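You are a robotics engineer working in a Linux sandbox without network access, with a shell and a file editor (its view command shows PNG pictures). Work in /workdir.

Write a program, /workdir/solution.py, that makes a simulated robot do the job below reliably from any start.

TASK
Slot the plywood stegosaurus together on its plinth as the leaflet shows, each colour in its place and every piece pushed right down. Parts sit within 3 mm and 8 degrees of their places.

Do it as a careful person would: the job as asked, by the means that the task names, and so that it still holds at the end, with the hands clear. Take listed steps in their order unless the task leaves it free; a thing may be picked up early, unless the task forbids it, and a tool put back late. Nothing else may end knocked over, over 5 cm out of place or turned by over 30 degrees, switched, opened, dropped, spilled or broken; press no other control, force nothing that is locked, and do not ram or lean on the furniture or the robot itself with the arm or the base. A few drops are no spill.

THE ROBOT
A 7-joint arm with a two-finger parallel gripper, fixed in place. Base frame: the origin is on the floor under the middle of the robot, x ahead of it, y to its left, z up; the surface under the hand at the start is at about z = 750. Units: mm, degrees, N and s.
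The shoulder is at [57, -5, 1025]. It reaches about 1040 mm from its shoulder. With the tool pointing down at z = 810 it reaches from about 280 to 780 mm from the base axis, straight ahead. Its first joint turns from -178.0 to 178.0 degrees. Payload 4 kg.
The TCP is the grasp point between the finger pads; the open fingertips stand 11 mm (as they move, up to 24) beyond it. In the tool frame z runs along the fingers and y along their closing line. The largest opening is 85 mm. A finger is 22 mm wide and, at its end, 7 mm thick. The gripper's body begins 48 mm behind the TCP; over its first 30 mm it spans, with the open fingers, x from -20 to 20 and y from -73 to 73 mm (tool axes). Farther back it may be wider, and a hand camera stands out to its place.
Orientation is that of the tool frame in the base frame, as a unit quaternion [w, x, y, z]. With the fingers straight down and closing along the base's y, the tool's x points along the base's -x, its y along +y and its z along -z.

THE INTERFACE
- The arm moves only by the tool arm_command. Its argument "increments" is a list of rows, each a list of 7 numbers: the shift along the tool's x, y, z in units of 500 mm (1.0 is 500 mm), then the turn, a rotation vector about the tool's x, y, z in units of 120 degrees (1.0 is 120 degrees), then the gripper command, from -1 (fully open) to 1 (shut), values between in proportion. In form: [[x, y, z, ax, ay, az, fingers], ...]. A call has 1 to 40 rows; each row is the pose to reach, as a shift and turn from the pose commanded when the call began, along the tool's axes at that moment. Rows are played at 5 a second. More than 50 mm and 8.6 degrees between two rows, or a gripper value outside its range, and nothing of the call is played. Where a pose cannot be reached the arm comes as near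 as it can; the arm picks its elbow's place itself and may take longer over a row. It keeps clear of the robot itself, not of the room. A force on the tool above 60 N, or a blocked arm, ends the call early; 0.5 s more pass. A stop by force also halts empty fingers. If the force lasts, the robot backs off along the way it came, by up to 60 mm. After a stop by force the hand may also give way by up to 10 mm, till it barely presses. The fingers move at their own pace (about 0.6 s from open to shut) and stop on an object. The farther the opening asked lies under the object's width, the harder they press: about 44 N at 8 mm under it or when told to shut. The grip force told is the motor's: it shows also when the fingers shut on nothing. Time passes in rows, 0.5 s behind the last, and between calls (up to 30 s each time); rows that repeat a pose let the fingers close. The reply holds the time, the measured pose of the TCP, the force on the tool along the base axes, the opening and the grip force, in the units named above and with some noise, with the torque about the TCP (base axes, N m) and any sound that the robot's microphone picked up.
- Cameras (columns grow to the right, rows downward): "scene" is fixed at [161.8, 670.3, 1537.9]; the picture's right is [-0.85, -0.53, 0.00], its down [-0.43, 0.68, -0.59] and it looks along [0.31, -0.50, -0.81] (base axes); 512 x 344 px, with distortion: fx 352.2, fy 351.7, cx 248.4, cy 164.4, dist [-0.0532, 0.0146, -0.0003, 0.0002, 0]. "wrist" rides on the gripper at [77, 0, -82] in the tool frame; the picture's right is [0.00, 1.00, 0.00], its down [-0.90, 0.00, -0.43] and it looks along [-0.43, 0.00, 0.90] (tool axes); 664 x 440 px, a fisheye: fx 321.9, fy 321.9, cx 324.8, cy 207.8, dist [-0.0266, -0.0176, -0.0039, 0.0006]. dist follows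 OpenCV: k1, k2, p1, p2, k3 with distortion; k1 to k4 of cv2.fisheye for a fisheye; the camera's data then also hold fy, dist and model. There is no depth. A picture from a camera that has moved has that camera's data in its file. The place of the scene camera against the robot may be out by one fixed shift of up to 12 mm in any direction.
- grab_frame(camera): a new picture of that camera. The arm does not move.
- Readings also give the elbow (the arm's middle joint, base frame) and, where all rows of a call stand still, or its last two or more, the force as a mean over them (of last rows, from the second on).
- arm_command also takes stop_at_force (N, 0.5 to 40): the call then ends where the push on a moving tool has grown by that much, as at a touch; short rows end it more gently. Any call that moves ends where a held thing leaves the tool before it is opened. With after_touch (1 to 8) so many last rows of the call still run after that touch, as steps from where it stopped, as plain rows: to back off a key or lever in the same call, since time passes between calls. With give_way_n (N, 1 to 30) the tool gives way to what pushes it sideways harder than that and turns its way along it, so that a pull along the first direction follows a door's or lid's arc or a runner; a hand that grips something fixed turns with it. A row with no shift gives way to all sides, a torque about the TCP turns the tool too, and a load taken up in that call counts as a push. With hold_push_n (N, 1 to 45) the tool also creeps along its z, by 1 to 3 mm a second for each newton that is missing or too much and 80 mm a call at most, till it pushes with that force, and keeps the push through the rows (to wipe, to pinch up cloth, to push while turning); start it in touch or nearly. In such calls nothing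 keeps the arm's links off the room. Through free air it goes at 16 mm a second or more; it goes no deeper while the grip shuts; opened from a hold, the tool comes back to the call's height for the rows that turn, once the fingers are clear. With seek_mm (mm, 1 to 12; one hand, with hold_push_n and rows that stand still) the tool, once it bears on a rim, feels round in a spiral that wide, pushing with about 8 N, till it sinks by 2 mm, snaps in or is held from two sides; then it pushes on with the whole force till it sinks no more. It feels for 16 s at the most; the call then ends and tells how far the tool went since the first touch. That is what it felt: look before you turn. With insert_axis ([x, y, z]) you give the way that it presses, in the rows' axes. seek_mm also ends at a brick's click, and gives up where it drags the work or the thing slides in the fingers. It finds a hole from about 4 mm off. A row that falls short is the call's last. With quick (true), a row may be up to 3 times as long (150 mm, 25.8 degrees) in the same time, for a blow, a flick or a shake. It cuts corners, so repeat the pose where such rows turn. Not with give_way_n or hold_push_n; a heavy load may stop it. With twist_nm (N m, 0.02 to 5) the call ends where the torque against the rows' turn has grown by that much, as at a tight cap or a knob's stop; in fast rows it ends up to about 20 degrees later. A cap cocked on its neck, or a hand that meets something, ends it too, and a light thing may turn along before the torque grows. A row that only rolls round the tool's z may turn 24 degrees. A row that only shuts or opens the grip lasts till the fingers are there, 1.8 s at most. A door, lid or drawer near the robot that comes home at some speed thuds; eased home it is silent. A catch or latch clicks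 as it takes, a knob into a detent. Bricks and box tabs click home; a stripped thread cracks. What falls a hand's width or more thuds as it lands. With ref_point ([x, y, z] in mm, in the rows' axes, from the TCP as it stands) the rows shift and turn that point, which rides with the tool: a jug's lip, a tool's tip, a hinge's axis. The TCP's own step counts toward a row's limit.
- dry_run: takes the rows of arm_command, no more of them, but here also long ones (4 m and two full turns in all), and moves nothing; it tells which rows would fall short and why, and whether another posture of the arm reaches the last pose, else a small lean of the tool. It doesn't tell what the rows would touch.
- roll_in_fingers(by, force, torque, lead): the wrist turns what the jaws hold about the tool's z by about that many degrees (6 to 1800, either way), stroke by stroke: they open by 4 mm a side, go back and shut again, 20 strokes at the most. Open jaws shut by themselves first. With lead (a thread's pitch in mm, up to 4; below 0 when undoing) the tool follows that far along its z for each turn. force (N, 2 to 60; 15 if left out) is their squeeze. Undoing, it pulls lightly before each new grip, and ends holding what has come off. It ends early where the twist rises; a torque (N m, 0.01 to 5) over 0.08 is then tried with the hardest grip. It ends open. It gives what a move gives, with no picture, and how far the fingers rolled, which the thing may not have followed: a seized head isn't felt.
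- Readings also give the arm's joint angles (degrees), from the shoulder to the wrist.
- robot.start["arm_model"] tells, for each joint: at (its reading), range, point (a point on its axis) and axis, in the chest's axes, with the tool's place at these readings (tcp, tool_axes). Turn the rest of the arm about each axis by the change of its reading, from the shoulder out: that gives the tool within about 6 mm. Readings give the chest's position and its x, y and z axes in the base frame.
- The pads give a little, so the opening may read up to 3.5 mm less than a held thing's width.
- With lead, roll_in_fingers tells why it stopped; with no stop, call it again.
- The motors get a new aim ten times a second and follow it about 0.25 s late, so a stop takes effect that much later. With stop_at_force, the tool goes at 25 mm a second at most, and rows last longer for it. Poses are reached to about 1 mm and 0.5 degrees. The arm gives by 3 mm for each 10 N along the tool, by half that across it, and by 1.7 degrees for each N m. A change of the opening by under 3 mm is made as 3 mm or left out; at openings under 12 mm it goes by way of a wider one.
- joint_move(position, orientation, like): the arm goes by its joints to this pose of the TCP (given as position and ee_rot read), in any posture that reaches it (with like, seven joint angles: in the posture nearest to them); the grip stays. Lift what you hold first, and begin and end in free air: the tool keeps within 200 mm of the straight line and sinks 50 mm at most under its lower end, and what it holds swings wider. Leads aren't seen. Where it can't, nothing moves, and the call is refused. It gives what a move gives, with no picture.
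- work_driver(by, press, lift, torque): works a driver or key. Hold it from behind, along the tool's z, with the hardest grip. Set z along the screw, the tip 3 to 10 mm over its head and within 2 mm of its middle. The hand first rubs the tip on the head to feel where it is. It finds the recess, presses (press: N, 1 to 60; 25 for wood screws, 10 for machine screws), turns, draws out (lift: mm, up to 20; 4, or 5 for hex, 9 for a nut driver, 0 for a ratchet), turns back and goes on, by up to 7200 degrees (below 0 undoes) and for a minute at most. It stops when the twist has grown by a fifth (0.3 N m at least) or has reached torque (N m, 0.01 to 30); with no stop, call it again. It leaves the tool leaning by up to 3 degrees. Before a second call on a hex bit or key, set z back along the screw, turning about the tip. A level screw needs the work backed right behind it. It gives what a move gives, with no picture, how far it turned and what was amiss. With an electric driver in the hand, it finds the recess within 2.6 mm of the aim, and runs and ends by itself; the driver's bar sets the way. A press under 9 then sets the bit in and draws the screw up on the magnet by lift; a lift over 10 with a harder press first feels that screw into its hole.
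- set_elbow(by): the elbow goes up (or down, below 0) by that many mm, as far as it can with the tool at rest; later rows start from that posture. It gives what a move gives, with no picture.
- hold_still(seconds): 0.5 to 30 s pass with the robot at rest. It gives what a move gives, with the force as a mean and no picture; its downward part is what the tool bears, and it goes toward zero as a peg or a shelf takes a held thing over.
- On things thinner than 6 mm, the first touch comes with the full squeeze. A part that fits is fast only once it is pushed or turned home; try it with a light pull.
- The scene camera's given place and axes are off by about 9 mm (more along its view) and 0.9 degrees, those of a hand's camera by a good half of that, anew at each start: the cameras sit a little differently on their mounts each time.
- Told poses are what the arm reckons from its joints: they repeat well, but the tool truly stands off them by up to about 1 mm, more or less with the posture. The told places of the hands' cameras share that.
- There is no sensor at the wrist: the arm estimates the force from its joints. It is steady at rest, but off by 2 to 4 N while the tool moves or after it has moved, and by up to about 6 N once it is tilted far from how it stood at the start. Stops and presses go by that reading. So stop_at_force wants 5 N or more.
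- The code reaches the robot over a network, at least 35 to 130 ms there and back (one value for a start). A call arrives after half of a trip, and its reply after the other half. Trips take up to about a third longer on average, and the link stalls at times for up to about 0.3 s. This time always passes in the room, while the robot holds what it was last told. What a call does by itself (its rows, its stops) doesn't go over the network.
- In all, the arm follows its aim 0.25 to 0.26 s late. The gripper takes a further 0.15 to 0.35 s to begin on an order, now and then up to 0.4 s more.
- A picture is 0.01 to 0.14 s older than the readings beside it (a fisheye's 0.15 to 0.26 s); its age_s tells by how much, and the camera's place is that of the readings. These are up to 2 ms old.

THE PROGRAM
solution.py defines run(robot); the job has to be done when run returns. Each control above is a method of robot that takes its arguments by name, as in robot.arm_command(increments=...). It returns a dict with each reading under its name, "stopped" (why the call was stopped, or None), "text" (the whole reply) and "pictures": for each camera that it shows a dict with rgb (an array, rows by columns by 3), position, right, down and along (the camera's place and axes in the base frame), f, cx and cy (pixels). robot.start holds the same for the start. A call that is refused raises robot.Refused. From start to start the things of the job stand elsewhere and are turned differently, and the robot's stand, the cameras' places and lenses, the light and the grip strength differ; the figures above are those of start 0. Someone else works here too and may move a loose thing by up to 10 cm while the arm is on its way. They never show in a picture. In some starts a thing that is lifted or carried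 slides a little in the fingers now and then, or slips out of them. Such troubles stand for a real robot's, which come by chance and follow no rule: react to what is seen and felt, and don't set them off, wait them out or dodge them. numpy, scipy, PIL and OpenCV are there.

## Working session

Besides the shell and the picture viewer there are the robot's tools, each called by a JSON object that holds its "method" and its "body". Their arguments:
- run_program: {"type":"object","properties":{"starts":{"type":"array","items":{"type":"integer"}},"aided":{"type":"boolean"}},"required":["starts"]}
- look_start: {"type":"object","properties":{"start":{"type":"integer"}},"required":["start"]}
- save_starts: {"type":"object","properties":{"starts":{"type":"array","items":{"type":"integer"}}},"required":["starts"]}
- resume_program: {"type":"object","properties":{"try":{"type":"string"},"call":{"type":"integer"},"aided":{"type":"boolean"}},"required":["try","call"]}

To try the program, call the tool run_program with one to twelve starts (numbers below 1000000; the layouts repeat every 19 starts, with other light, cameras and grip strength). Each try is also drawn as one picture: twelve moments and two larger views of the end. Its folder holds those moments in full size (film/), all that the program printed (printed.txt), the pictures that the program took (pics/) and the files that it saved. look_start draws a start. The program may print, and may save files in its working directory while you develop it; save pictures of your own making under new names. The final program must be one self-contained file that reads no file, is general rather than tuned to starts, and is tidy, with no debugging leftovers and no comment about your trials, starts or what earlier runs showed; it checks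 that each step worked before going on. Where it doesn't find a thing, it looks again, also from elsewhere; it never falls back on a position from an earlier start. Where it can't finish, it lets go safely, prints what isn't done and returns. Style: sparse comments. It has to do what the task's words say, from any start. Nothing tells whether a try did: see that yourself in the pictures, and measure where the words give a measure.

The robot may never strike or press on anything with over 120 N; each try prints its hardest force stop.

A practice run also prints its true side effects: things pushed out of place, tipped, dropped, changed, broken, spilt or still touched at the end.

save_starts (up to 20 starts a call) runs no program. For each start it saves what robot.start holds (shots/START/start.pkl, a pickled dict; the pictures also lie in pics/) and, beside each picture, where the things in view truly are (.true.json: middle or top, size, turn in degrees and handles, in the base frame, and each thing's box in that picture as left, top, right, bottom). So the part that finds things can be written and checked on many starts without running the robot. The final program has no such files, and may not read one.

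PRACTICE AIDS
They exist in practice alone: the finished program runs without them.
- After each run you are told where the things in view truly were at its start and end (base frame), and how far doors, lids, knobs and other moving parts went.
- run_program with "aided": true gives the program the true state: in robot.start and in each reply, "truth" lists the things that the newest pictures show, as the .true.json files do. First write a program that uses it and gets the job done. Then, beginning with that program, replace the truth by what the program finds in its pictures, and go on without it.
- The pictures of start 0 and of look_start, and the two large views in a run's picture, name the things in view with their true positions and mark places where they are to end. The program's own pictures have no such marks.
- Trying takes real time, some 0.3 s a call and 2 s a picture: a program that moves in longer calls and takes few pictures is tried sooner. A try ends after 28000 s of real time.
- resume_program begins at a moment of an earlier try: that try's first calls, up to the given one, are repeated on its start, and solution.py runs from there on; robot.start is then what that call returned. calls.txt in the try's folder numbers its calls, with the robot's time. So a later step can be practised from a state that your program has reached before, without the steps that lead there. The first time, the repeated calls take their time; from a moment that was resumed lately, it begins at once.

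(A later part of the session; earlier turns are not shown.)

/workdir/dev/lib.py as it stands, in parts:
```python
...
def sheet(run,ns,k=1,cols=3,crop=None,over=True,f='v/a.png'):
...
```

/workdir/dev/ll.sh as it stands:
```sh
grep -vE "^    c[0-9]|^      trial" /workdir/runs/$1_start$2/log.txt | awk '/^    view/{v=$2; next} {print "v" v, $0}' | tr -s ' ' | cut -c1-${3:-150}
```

View /workdir/start0/pics/000_scene.png

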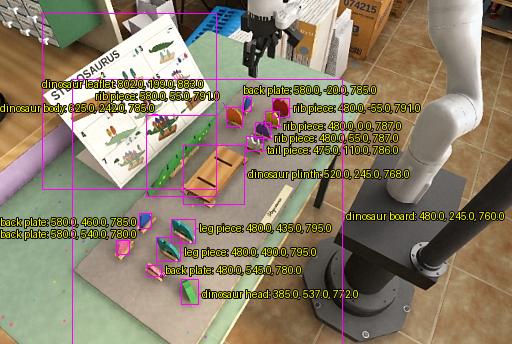

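```bash
cd /workdir; ls runs | head -50; ls runs/011_start8 | head -20; sh dev/ll.sh 011 8 | head -90
```

```text
002_start4
003_start0
004_start0
005_start0
006_start0
007_start0
008_start0
009_start0
009_start1
009_start11
009_start12
009_start13
009_start15
009_start17
009_start33
009_start4
009_start41
009_start60
009_start7
010_start0
011_start0
011_start1
011_start10
011_start11
011_start2
011_start3
011_start4
011_start5
011_start6
011_start7
011_start8
011_start9
calls.txt
film
film.png
log.txt
pics
printed.txt
solution.py
view1.pkl
view10.pkl
view11.pkl
view12.pkl
view13.pkl
view14.pkl
view15.pkl
view16.pkl
view17.pkl
view18.pkl
view19.pkl
view2.pkl
view20.pkl
v6 survey [-5.42 6.05 -7.55 0.2 -0.2 0.32] [('plinth', array([570. , 245.1, 758.9])), ('front legs', array([530. , 435. , 759.2])), ('back legs', arra
v6 SEAT front legs cost 0.0 lean 0
v7 pick back legs [ 0.19 0.4 -0.05 0.08 0.07 0.36] agree 0.85
v9 sight held [ 0.17 -0.21 -0.19 0.12 -0.08 -0.02] mate [-0.12 0.11 -0.09 0.07 0.23 0.11] [0.67 0.95]
v10 sight held [ 0.29 -0.15 -0.7 -0.05 -0.24 0.09] mate [-0.02 0.01 -0.43 0.28 0.47 0.18] [0.7 0.96]
v10 at mouth [ -0.1 0.35 -15.78 0.19 0.07 -0.07]
v10 left 0.9 True [-1.7 -0.1 0.4]
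v11 sight held [-0.32 0.25 -0.02 -0.12 -0.07 0.13] mate [ 0.31 0.3 -0.38 0.11 0.7 0.29] [0.76 0.94]
v12 placed agree 0.82
v12 SEAT back legs cost 0.0 lean 0
v13 pick front legs [-0.19 -0.08 0.01 -0.02 -0.03 -0.16] agree 0.81
v15 sight held [ 0.12 0.11 -0.24 -0.01 0. 0.05] mate [-0.13 0.12 0.06 0.18 0.06 -0.01] [0.72 0.89]
v16 sight held [-0.43 -0.03 -0.13 0.01 0.06 0.07] mate [-0.2 -0.11 0.1 0.17 0.1 0. ] [0.87 0.87]
v16 at mouth [ -0.15 -0.01 -16.03 0.2 0.16 -0.18]
v16 left -0.1 True [-2.8 0.8 1.2]
v17 sight held [ 0.1 0.13 -0.07 -0.06 -0.05 0. ] mate [-0.2 -0.17 0.25 0.35 0.03 0.08] [0.78 0.83]
v18 placed agree 0.76
v18 SEAT body cost 0.0 lean 0
v19 pick body [ 0.15 -0.29 -0.02 -0.01 -0.03 -0.06] agree 0.92
v21 sight held [-0.2 -0.42 0. 0.1 -0. -0.16] mate [ 0.27 -0.34 0.01 0.5 -0.06 0.09] [0.85 0.94]
v22 sight held [-0.09 -0.03 0.14 -0.03 0.09 0.06] mate [ 0.31 -0.28 0.11 0.36 -0.09 0.06] [0.85 0.94]
v22 at mouth [ -0.14 0.01 -32.32 -0.27 -0.16 -0.07]
v22 left 0.3 True [-1.5 -1.1 0.9]
v23 sight held [ 0.1 0.08 -0.15 -0.03 0.12 0.02] mate [ 0.19 -0.16 0.07 0.33 0.11 0.01] [0.87 0.84]
v24 placed agree 0.35
v24 SEAT yellow rib cost 0.6 lean 0
v25 pick yellow rib [-0.08 0.17 -0.03 0.09 -0.01 0.24] agree 0.91
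v27 sight held [ 0.03 -0.1 -0.52 -0.04 -0.86 -0.01] mate [ 0.28 -0.07 -0.18 0.41 0.13 0.16] [0.89 0.89]
v28 sight held [ 0.21 0.09 -0.17 -0.15 -0.85 -0.04] mate [ 0.13 0.13 -0.21 0.49 0.07 0.14] [0.91 0.93]
v28 at mouth [ 0.67 0.07 -36.22 0.04 -0.15 -0.22]
v28 left -1.5 False [-1.1 -0.1 5.3]
v29 sight held [ 0.45 0.07 -0.25 -0. -0.68 -0.03] mate [-0.87 0.28 1.54 0.1 2.59 -0.12] [0.85 0.91]
v30 placed agree 0.86
v30 SEAT orange rib cost 0.0 lean 0
v31 pick orange rib [-0.24 0.14 0.03 0.19 0.01 0.17] agree 0.92
v33 sight held [ 0.19 0.08 0.16 -0.03 -0.23 -0. ] mate [ 0.27 0.28 -0.35 0.29 0.06 0.1 ] [0.93 0.89]
v34 sight held [ 0.13 0.15 -0.58 -0.05 -1.05 -0.04] mate [ 0.3 0.11 -0.33 0.33 0.04 0.07] [0.88 0.9 ]
v34 at mouth [ 0.92 0.11 -37.9 -0.01 0.04 0.27]
v34 left 0.0 True [-1.8 -1.1 0.3]
v35 sight held [ 0.31 0.01 -0.08 -0.11 -0.31 -0. ] mate [ 0.34 -0.16 -0.52 0.27 0.02 0. ] [0.92 0.94]
v36 placed agree 0.73
v36 SEAT red rib cost 0.0 lean 0
v37 pick red rib [ 0.06 0.06 0.03 -0.08 -0.04 -0.47] agree 0.93
v39 sight held [-0.08 0.22 0.02 0.02 -0.11 -0. ] mate [ 0.57 -0.19 -0.72 0.18 0.05 0.03] [0.93 0.91]
v40 sight held [ 0.43 0.06 0.49 -0.06 -0.08 -0.05] mate [ 0.43 -0.31 -0.77 0.1 0.06 0.04] [0.93 0.9 ]
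v40 at mouth [ 0.03 0.18 -38.04 0.2 -0. 0.14]
v40 left 0.7 True [-0.2 -0.8 0.4]
v41 sight held [ 0.26 -0.12 0.04 -0.05 -0.14 0.05] mate [ 0.59 -0.11 -0.42 0.05 0.06 0.23] [0.84 0.9 ]
v42 placed agree 0.66
v42 SEAT purple rib cost 0.6 lean 0
v43 pick purple rib [ 0.1 0.37 -0. 0.01 0. 0.14] agree 0.93
v45 sight held [ 0.15 -0.15 0.34 0.04 0.23 0.04] mate [ 0.91 -0.26 -0.61 0.19 -0.07 0.2 ] [0.82 0.89]
v46 sight held [-0.08 -0.01 0.12 -0.04 -0.13 -0.03] mate [ 0.88 -0.32 -0.39 0.17 -0.03 0.21] [0.84 0.92]
v46 at mouth [ -0.27 0.03 -36.11 0.08 0.13 0.25]
v46 left 0.4 True [-1.9 -1.6 2.9]
v47 sight held [ 0.23 0.12 -0.01 -0.05 -0.19 0. ] mate [ 0.53 -0.4 -0.34 0.13 -0.03 0.36] [0.91 0.79]
v48 placed agree 0.44
v48 SEAT front pink plate cost 2.0 lean 20
v49 pick back pink plate [-0.03 -0.67 -0. 0. -0.01 -0.05] agree 0.92
v51 sight held [-0.11 -0.13 0.18 0.06 0.19 -0.02] mate [ 0.17 -1.02 -0.14 -0.4 0.09 0.19] [0.47 0.9 ]
v52 sight held [-0. -0.17 -0.05 0.05 0.36 -0.03] mate [ 0.18 -1.06 -0.11 -0.13 0.15 0.23] [0.69 0.86]
v52 at mouth [ 8.2 0.59 -22.21 -0.12 -0.22 0.02]
v52 left -0.9 False [-1.8 0.1 5.8]
v53 sight held [-0.09 -0.05 0.09 0.05 0.03 -0.01] mate [ 1.7 -1.08 -0.11 -0.19 0.35 0.18] [0.84 0.82]
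v54 placed agree 0.35
v54 SEAT front blue plate cost 1.0 lean 10
v55 pick front blue plate [ 0.08 -0.51 0.02 0.03 0.01 -0.78] agree 0.92
v57 sight held [ 0.03 -0.19 0.72 0.17 0.16 -0.06] mate [ 0.26 -0.42 0.12 0.51 0.12 0.01] [0.87 0.71]
v58 sight held [ 0.05 -0.14 0.4 0.14 0.1 -0.04] mate [ 0.3 -0.51 0.11 0.43 0.14 -0.01] [0.79 0.77]
v58 at mouth [ 4.08 0. -24. 0.13 -0.05 0.04]
v58 left 0.2 True [-1.5 -0.6 1. ]
v59 sight held [ 0.15 -0.01 0.03 0.09 0.12 -0.02] mate [ 0.34 -0.83 0.3 0.61 0.15 0.08] [0.81 0.75]
v60 placed agree 0.27
v60 SEAT back blue plate cost 0.0 lean 0
v61 pick back blue plate [-0.22 -0.26 0.03 -0.05 0.05 -1.38] agree 0.93
v63 sight held [-0.17 0.02 -0.08 -0.06 -0.29 -0.01] mate [ 0.58 -0.54 0.17 0.27 0.03 0.13] [0.73 0.93]
v64 sight held [-0.15 0.06 -0.16 -0.05 -0.17 -0.02] mate [ 0.49 -0.46 0.25 0.24 -0.04 0.11] [0.81 0.92]
v64 at mouth [ -0.27 0.04 -23.9 0.01 0.11 0.08]
v64 left -0.7 True [ 0.1 -1.2 1.7]
v65 sight held [ 0.26 0.15 0.32 -0.03 -0.06 -0.04] mate [ 0.5 -0.64 0.07 0.16 0.15 0.08] [0.82 0.93]
v66 placed agree 0.24
v66 SEAT back pink plate cost 1.2 lean 10
v67 pick front pink plate [ 0.45 -0.08 0.01 0.02 -0.02 1.69] agree 0.64
v69 sight held [ 0.19 -0.19 0.63 0.13 -0.05 -0.06] mate [ 0.41 -0.37 -0.04 0.68 -0. 0.21] [0.87 0.23]
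v70 sight held [ 0.26 -0.27 0.65 0.17 0.05 -0.08] mate [ 0.49 -0.63 -0.02 0.65 0. 0.25] [0.83 0.26]
v70 at mouth [ 4.02 0.03 -23.33 0.2 -0.05 -0.08]
v70 left 1.1 True [-1.3 0.6 1.6]
v71 sight held [-0.05 -0. 0.14 0.04 -0.17 -0.01] mate [-0.17 -0.67 0.61 0.69 -0.52 0.4 ] [0.6 0.17]
v72 placed agree 0.12
v72 SEAT tail cost 1.0 lean 10
```

```bash
cd /workdir; sh dev/ll.sh 011 8 | tail -22; python -c "
from dev.lib import *
sheet('011_start8',[8,10,28,52,75,76,77,82,83,84,85,86],k=0.75,cols=4)
"
```

```text
v69 sight held [ 0.19 -0.19 0.63 0.13 -0.05 -0.06] mate [ 0.41 -0.37 -0.04 0.68 -0. 0.21] [0.87 0.23]
v70 sight held [ 0.26 -0.27 0.65 0.17 0.05 -0.08] mate [ 0.49 -0.63 -0.02 0.65 0. 0.25] [0.83 0.26]
v70 at mouth [ 4.02 0.03 -23.33 0.2 -0.05 -0.08]
v70 left 1.1 True [-1.3 0.6 1.6]
v71 sight held [-0.05 -0. 0.14 0.04 -0.17 -0.01] mate [-0.17 -0.67 0.61 0.69 -0.52 0.4 ] [0.6 0.17]
v72 placed agree 0.12
v72 SEAT tail cost 1.0 lean 10
v73 pick tail [ 0.14 0.25 0.01 -0.02 -0.02 -0.06] agree 0.85
v75 sight held [-0.01 0.08 0.1 -0.14 0.09 -0.07] mate [-0.01 -0.24 0.04 0.37 -0.05 0.32] [0.79 0.87]
v76 sight held [ 0.07 -0.01 -0.01 -0.04 0.11 -0.03] mate [ 0.15 -0.13 -0.09 0.37 -0.07 0.29] [0.77 0.89]
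v76 at mouth [ 4.16 0.02 -25.72 0.1 0.33 -0.23]
v76 left 0.5 False [-1.6 -1. -0.5]
v77 sight held [-0.19 -0.04 0.13 0.04 -0.35 -0.05] mate [ 0.07 -0.61 0.13 0.44 -0.2 0.09] [0.92 0.92]
v78 placed agree 0.69
v80 SEAT head cost 0.1 lean 0
v81 pick head [ 0.35 0.03 0.01 0.01 0.03 -0.06] agree 0.95
v83 sight held [-0.6 -0.37 0.1 0.11 0.37 -0.16] mate [ 0.25 -0.29 -0.04 0.18 0.03 -0.26] [0.59 0.7 ]
v84 sight held [-0.26 0.01 -0.43 -0. 0.31 -0.01] mate [ 0.5 -0.54 -0.22 0.13 0.15 -0.11] [0.8 0.63]
v84 at mouth [ 0.25 -0.35 -17.89 -0.25 -0.07 -0.01]
v84 left 0.4 False [-1.5 -2.1 0.3]
v85 sight held [-0.14 -0.13 -0.68 0.04 0.17 -0.06] mate [ 0.02 -0.47 0.01 0.06 -0.01 -0.21] [0.85 0.68]
v86 placed agree 0.21
```

View /workdir/v/a.png

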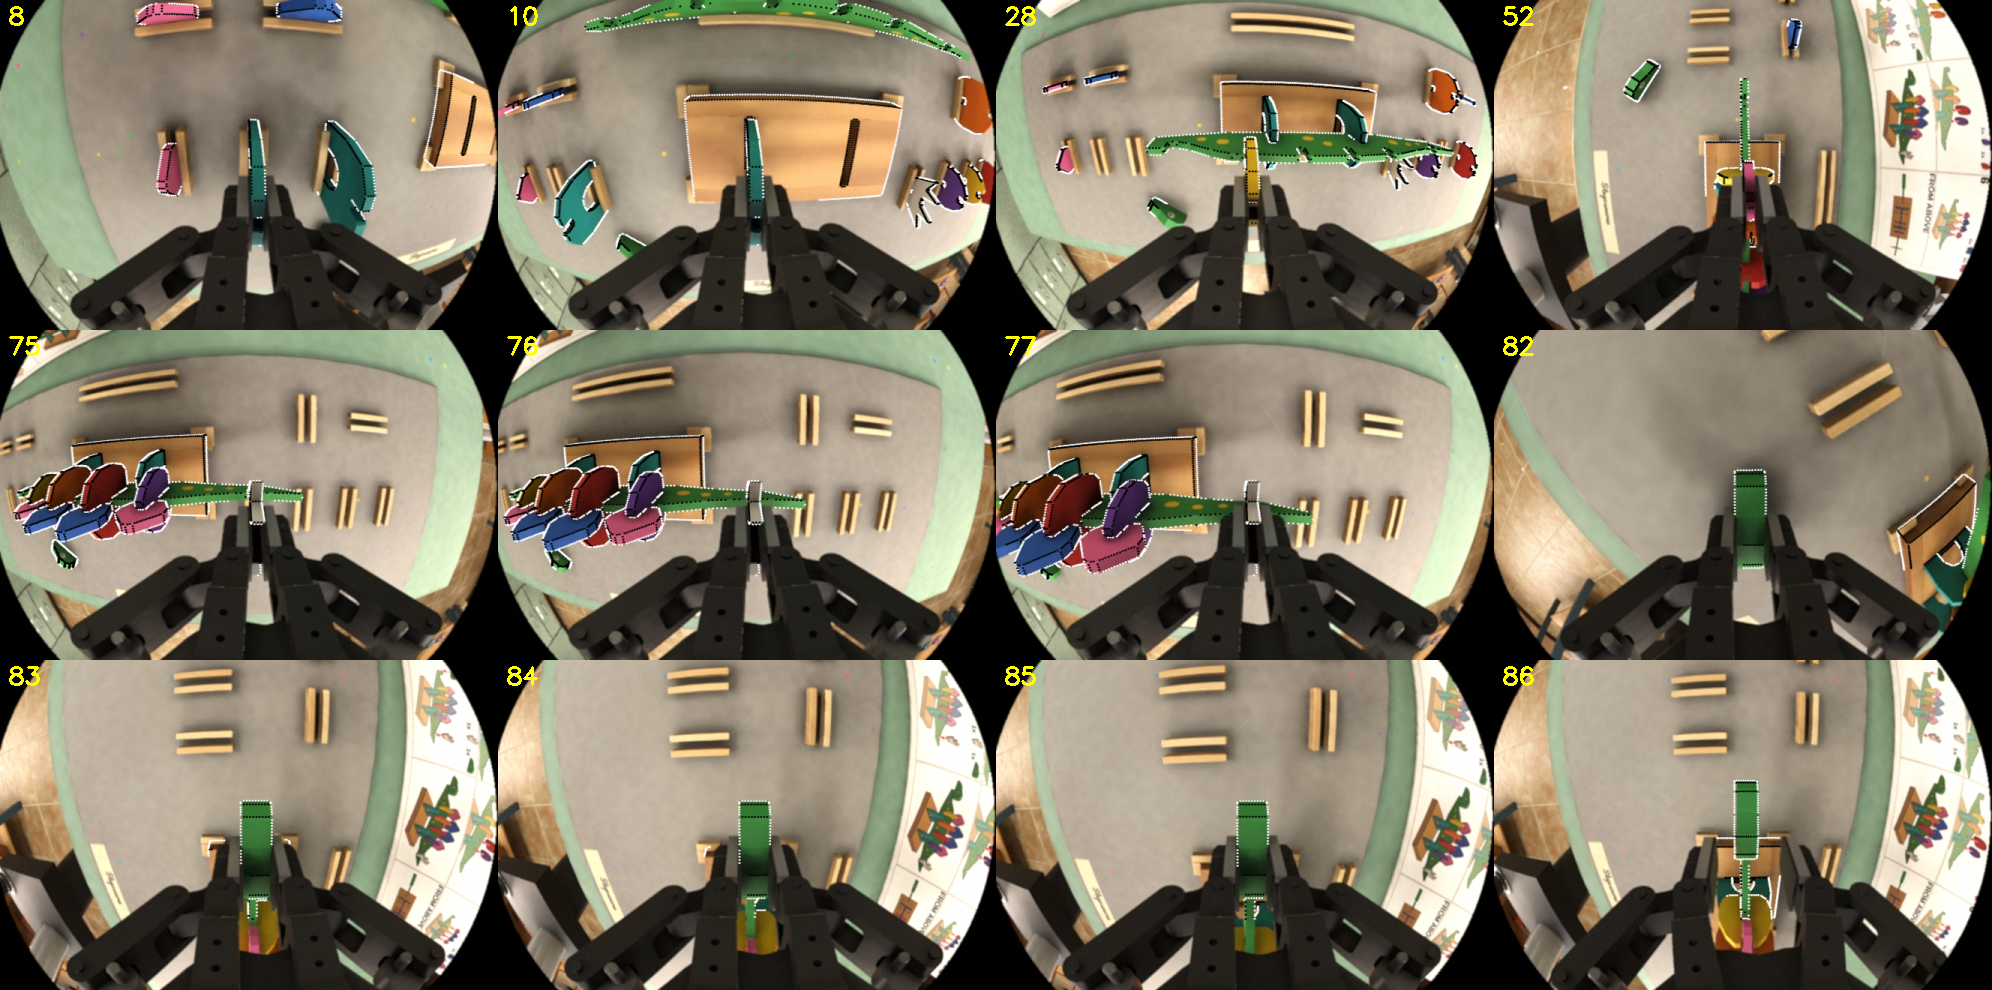

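```bash
cd /workdir; grep -h "^    c" runs/011_start*/log.txt | grep -o "\['.*" | sed 's/[0-9.]\+/N/g' | sort | uniq -c | sort -rn | cut -c1-260 | head -12; echo; grep -B3 -A1 -h "left the\|leaves\|slipp" runs/011_start*/log.txt | cut -c1-200 | head -24; echo; grep -h "^    c" runs/011_start8/log.txt | awk '{print $(NF-1),$NF}' | tr -d '[]' | awk 'NR%12==0{printf "%s ", $0 "|"}'; echo; grep -c "at mouth" runs/011_start*/log.txt | tr '\n' ' '; ls -la --time-style=full-iso runs/011_start0/log.txt runs/011_start11/log.txt runs/010_start0/log.txt
```

```text
      1 ['stopped in row N: the held thing left the tool; the commanded pose is now the measured one']
      1 ['heard: thud', 'stopped in row N: the held thing left the tool; the commanded pose is now the measured one']

    view 8 c31 cpu 13.0
    c32 [530.9 490.5 852.2] [-0.1  0.2  0.7] 6.0 68.1 [  1.7 -45.4] 
    c33 [531.1 490.5 911.4] [-0.2  0.8  0.7] 6.0 69.4 [  1.8 -45.4] 
    c34 [570.7 292.  912.3] [-1.7  0.3  1.7] 0.0 71.6 [ -0.9 -29.8] ['heard: thud', 'stopped in row 9: the held thing left the tool; the commanded pose is now the measured one']
TROUBLE front legs stopped on the way: stopped in row 9: the held thing left the tool; the commanded pose is now the measured one
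    view 9 c35 cpu 13.2
--
    c209 [630.8 531.3 808.5] [-0.9  0.8  2.5] 6.1 326.0 [-4.8 68.4] 
    view 50 c210 cpu 17.2
    c211 [631.1 530.9 834.7] [-0.5 -0.9  0.8] 6.1 327.7 [-4.5 67. ] 
    c212 [631.  530.7 924.7] [-2.2  0.4 -0.5] 0.0 329.7 [-3.8 61.5] ['stopped in row 5: the held thing left the tool; the commanded pose is now the measured one']
TROUBLE front pink plate stopped on the way: stopped in row 5: the held thing left the tool; the commanded pose is now the measured one
    view 51 c213 cpu 17.6

52.2 -83.9| 0. -45.9| -0.5 -29.5| -0.5 -21.9| -0.9 67.6| -1.8 63.6| 0.4 0.3| -31. | 0. -27.5| 0.7 6.9| -0.7 -24.1| 0.4 -6.3| -0.1 -19.9| -4.3 75.9| -4.4 76.8| -1.6 70.6| -0.1 -86.6| -114. | 0.3 -54.3| -26.3 67.8| -0.5 -16.3| -19.8 -9.8| -10. 48.8| 81.6 -104.7| 
runs/011_start0/log.txt:11 runs/011_start1/log.txt:12 runs/011_start10/log.txt:13 runs/011_start11/log.txt:11 runs/011_start2/log.txt:15 runs/011_start3/log.txt:15 runs/011_start4/log.txt:10 runs/011_start5/log.txt:13 runs/011_start6/log.txt:11 runs/011_start7/log.txt:12 runs/011_start8/log.txt:13 runs/011_start9/log.txt:13 -rw-r--r-- 1 agent agent 18119 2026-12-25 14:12:58.503073668 +0000 runs/010_start0/log.txt
-rw-r--r-- 1 agent agent 38020 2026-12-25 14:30:30.566448487 +0000 runs/011_start0/log.txt
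-rw-r--r-- 1 agent agent 36703 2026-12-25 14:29:20.470445531 +0000 runs/011_start11/log.txt
```

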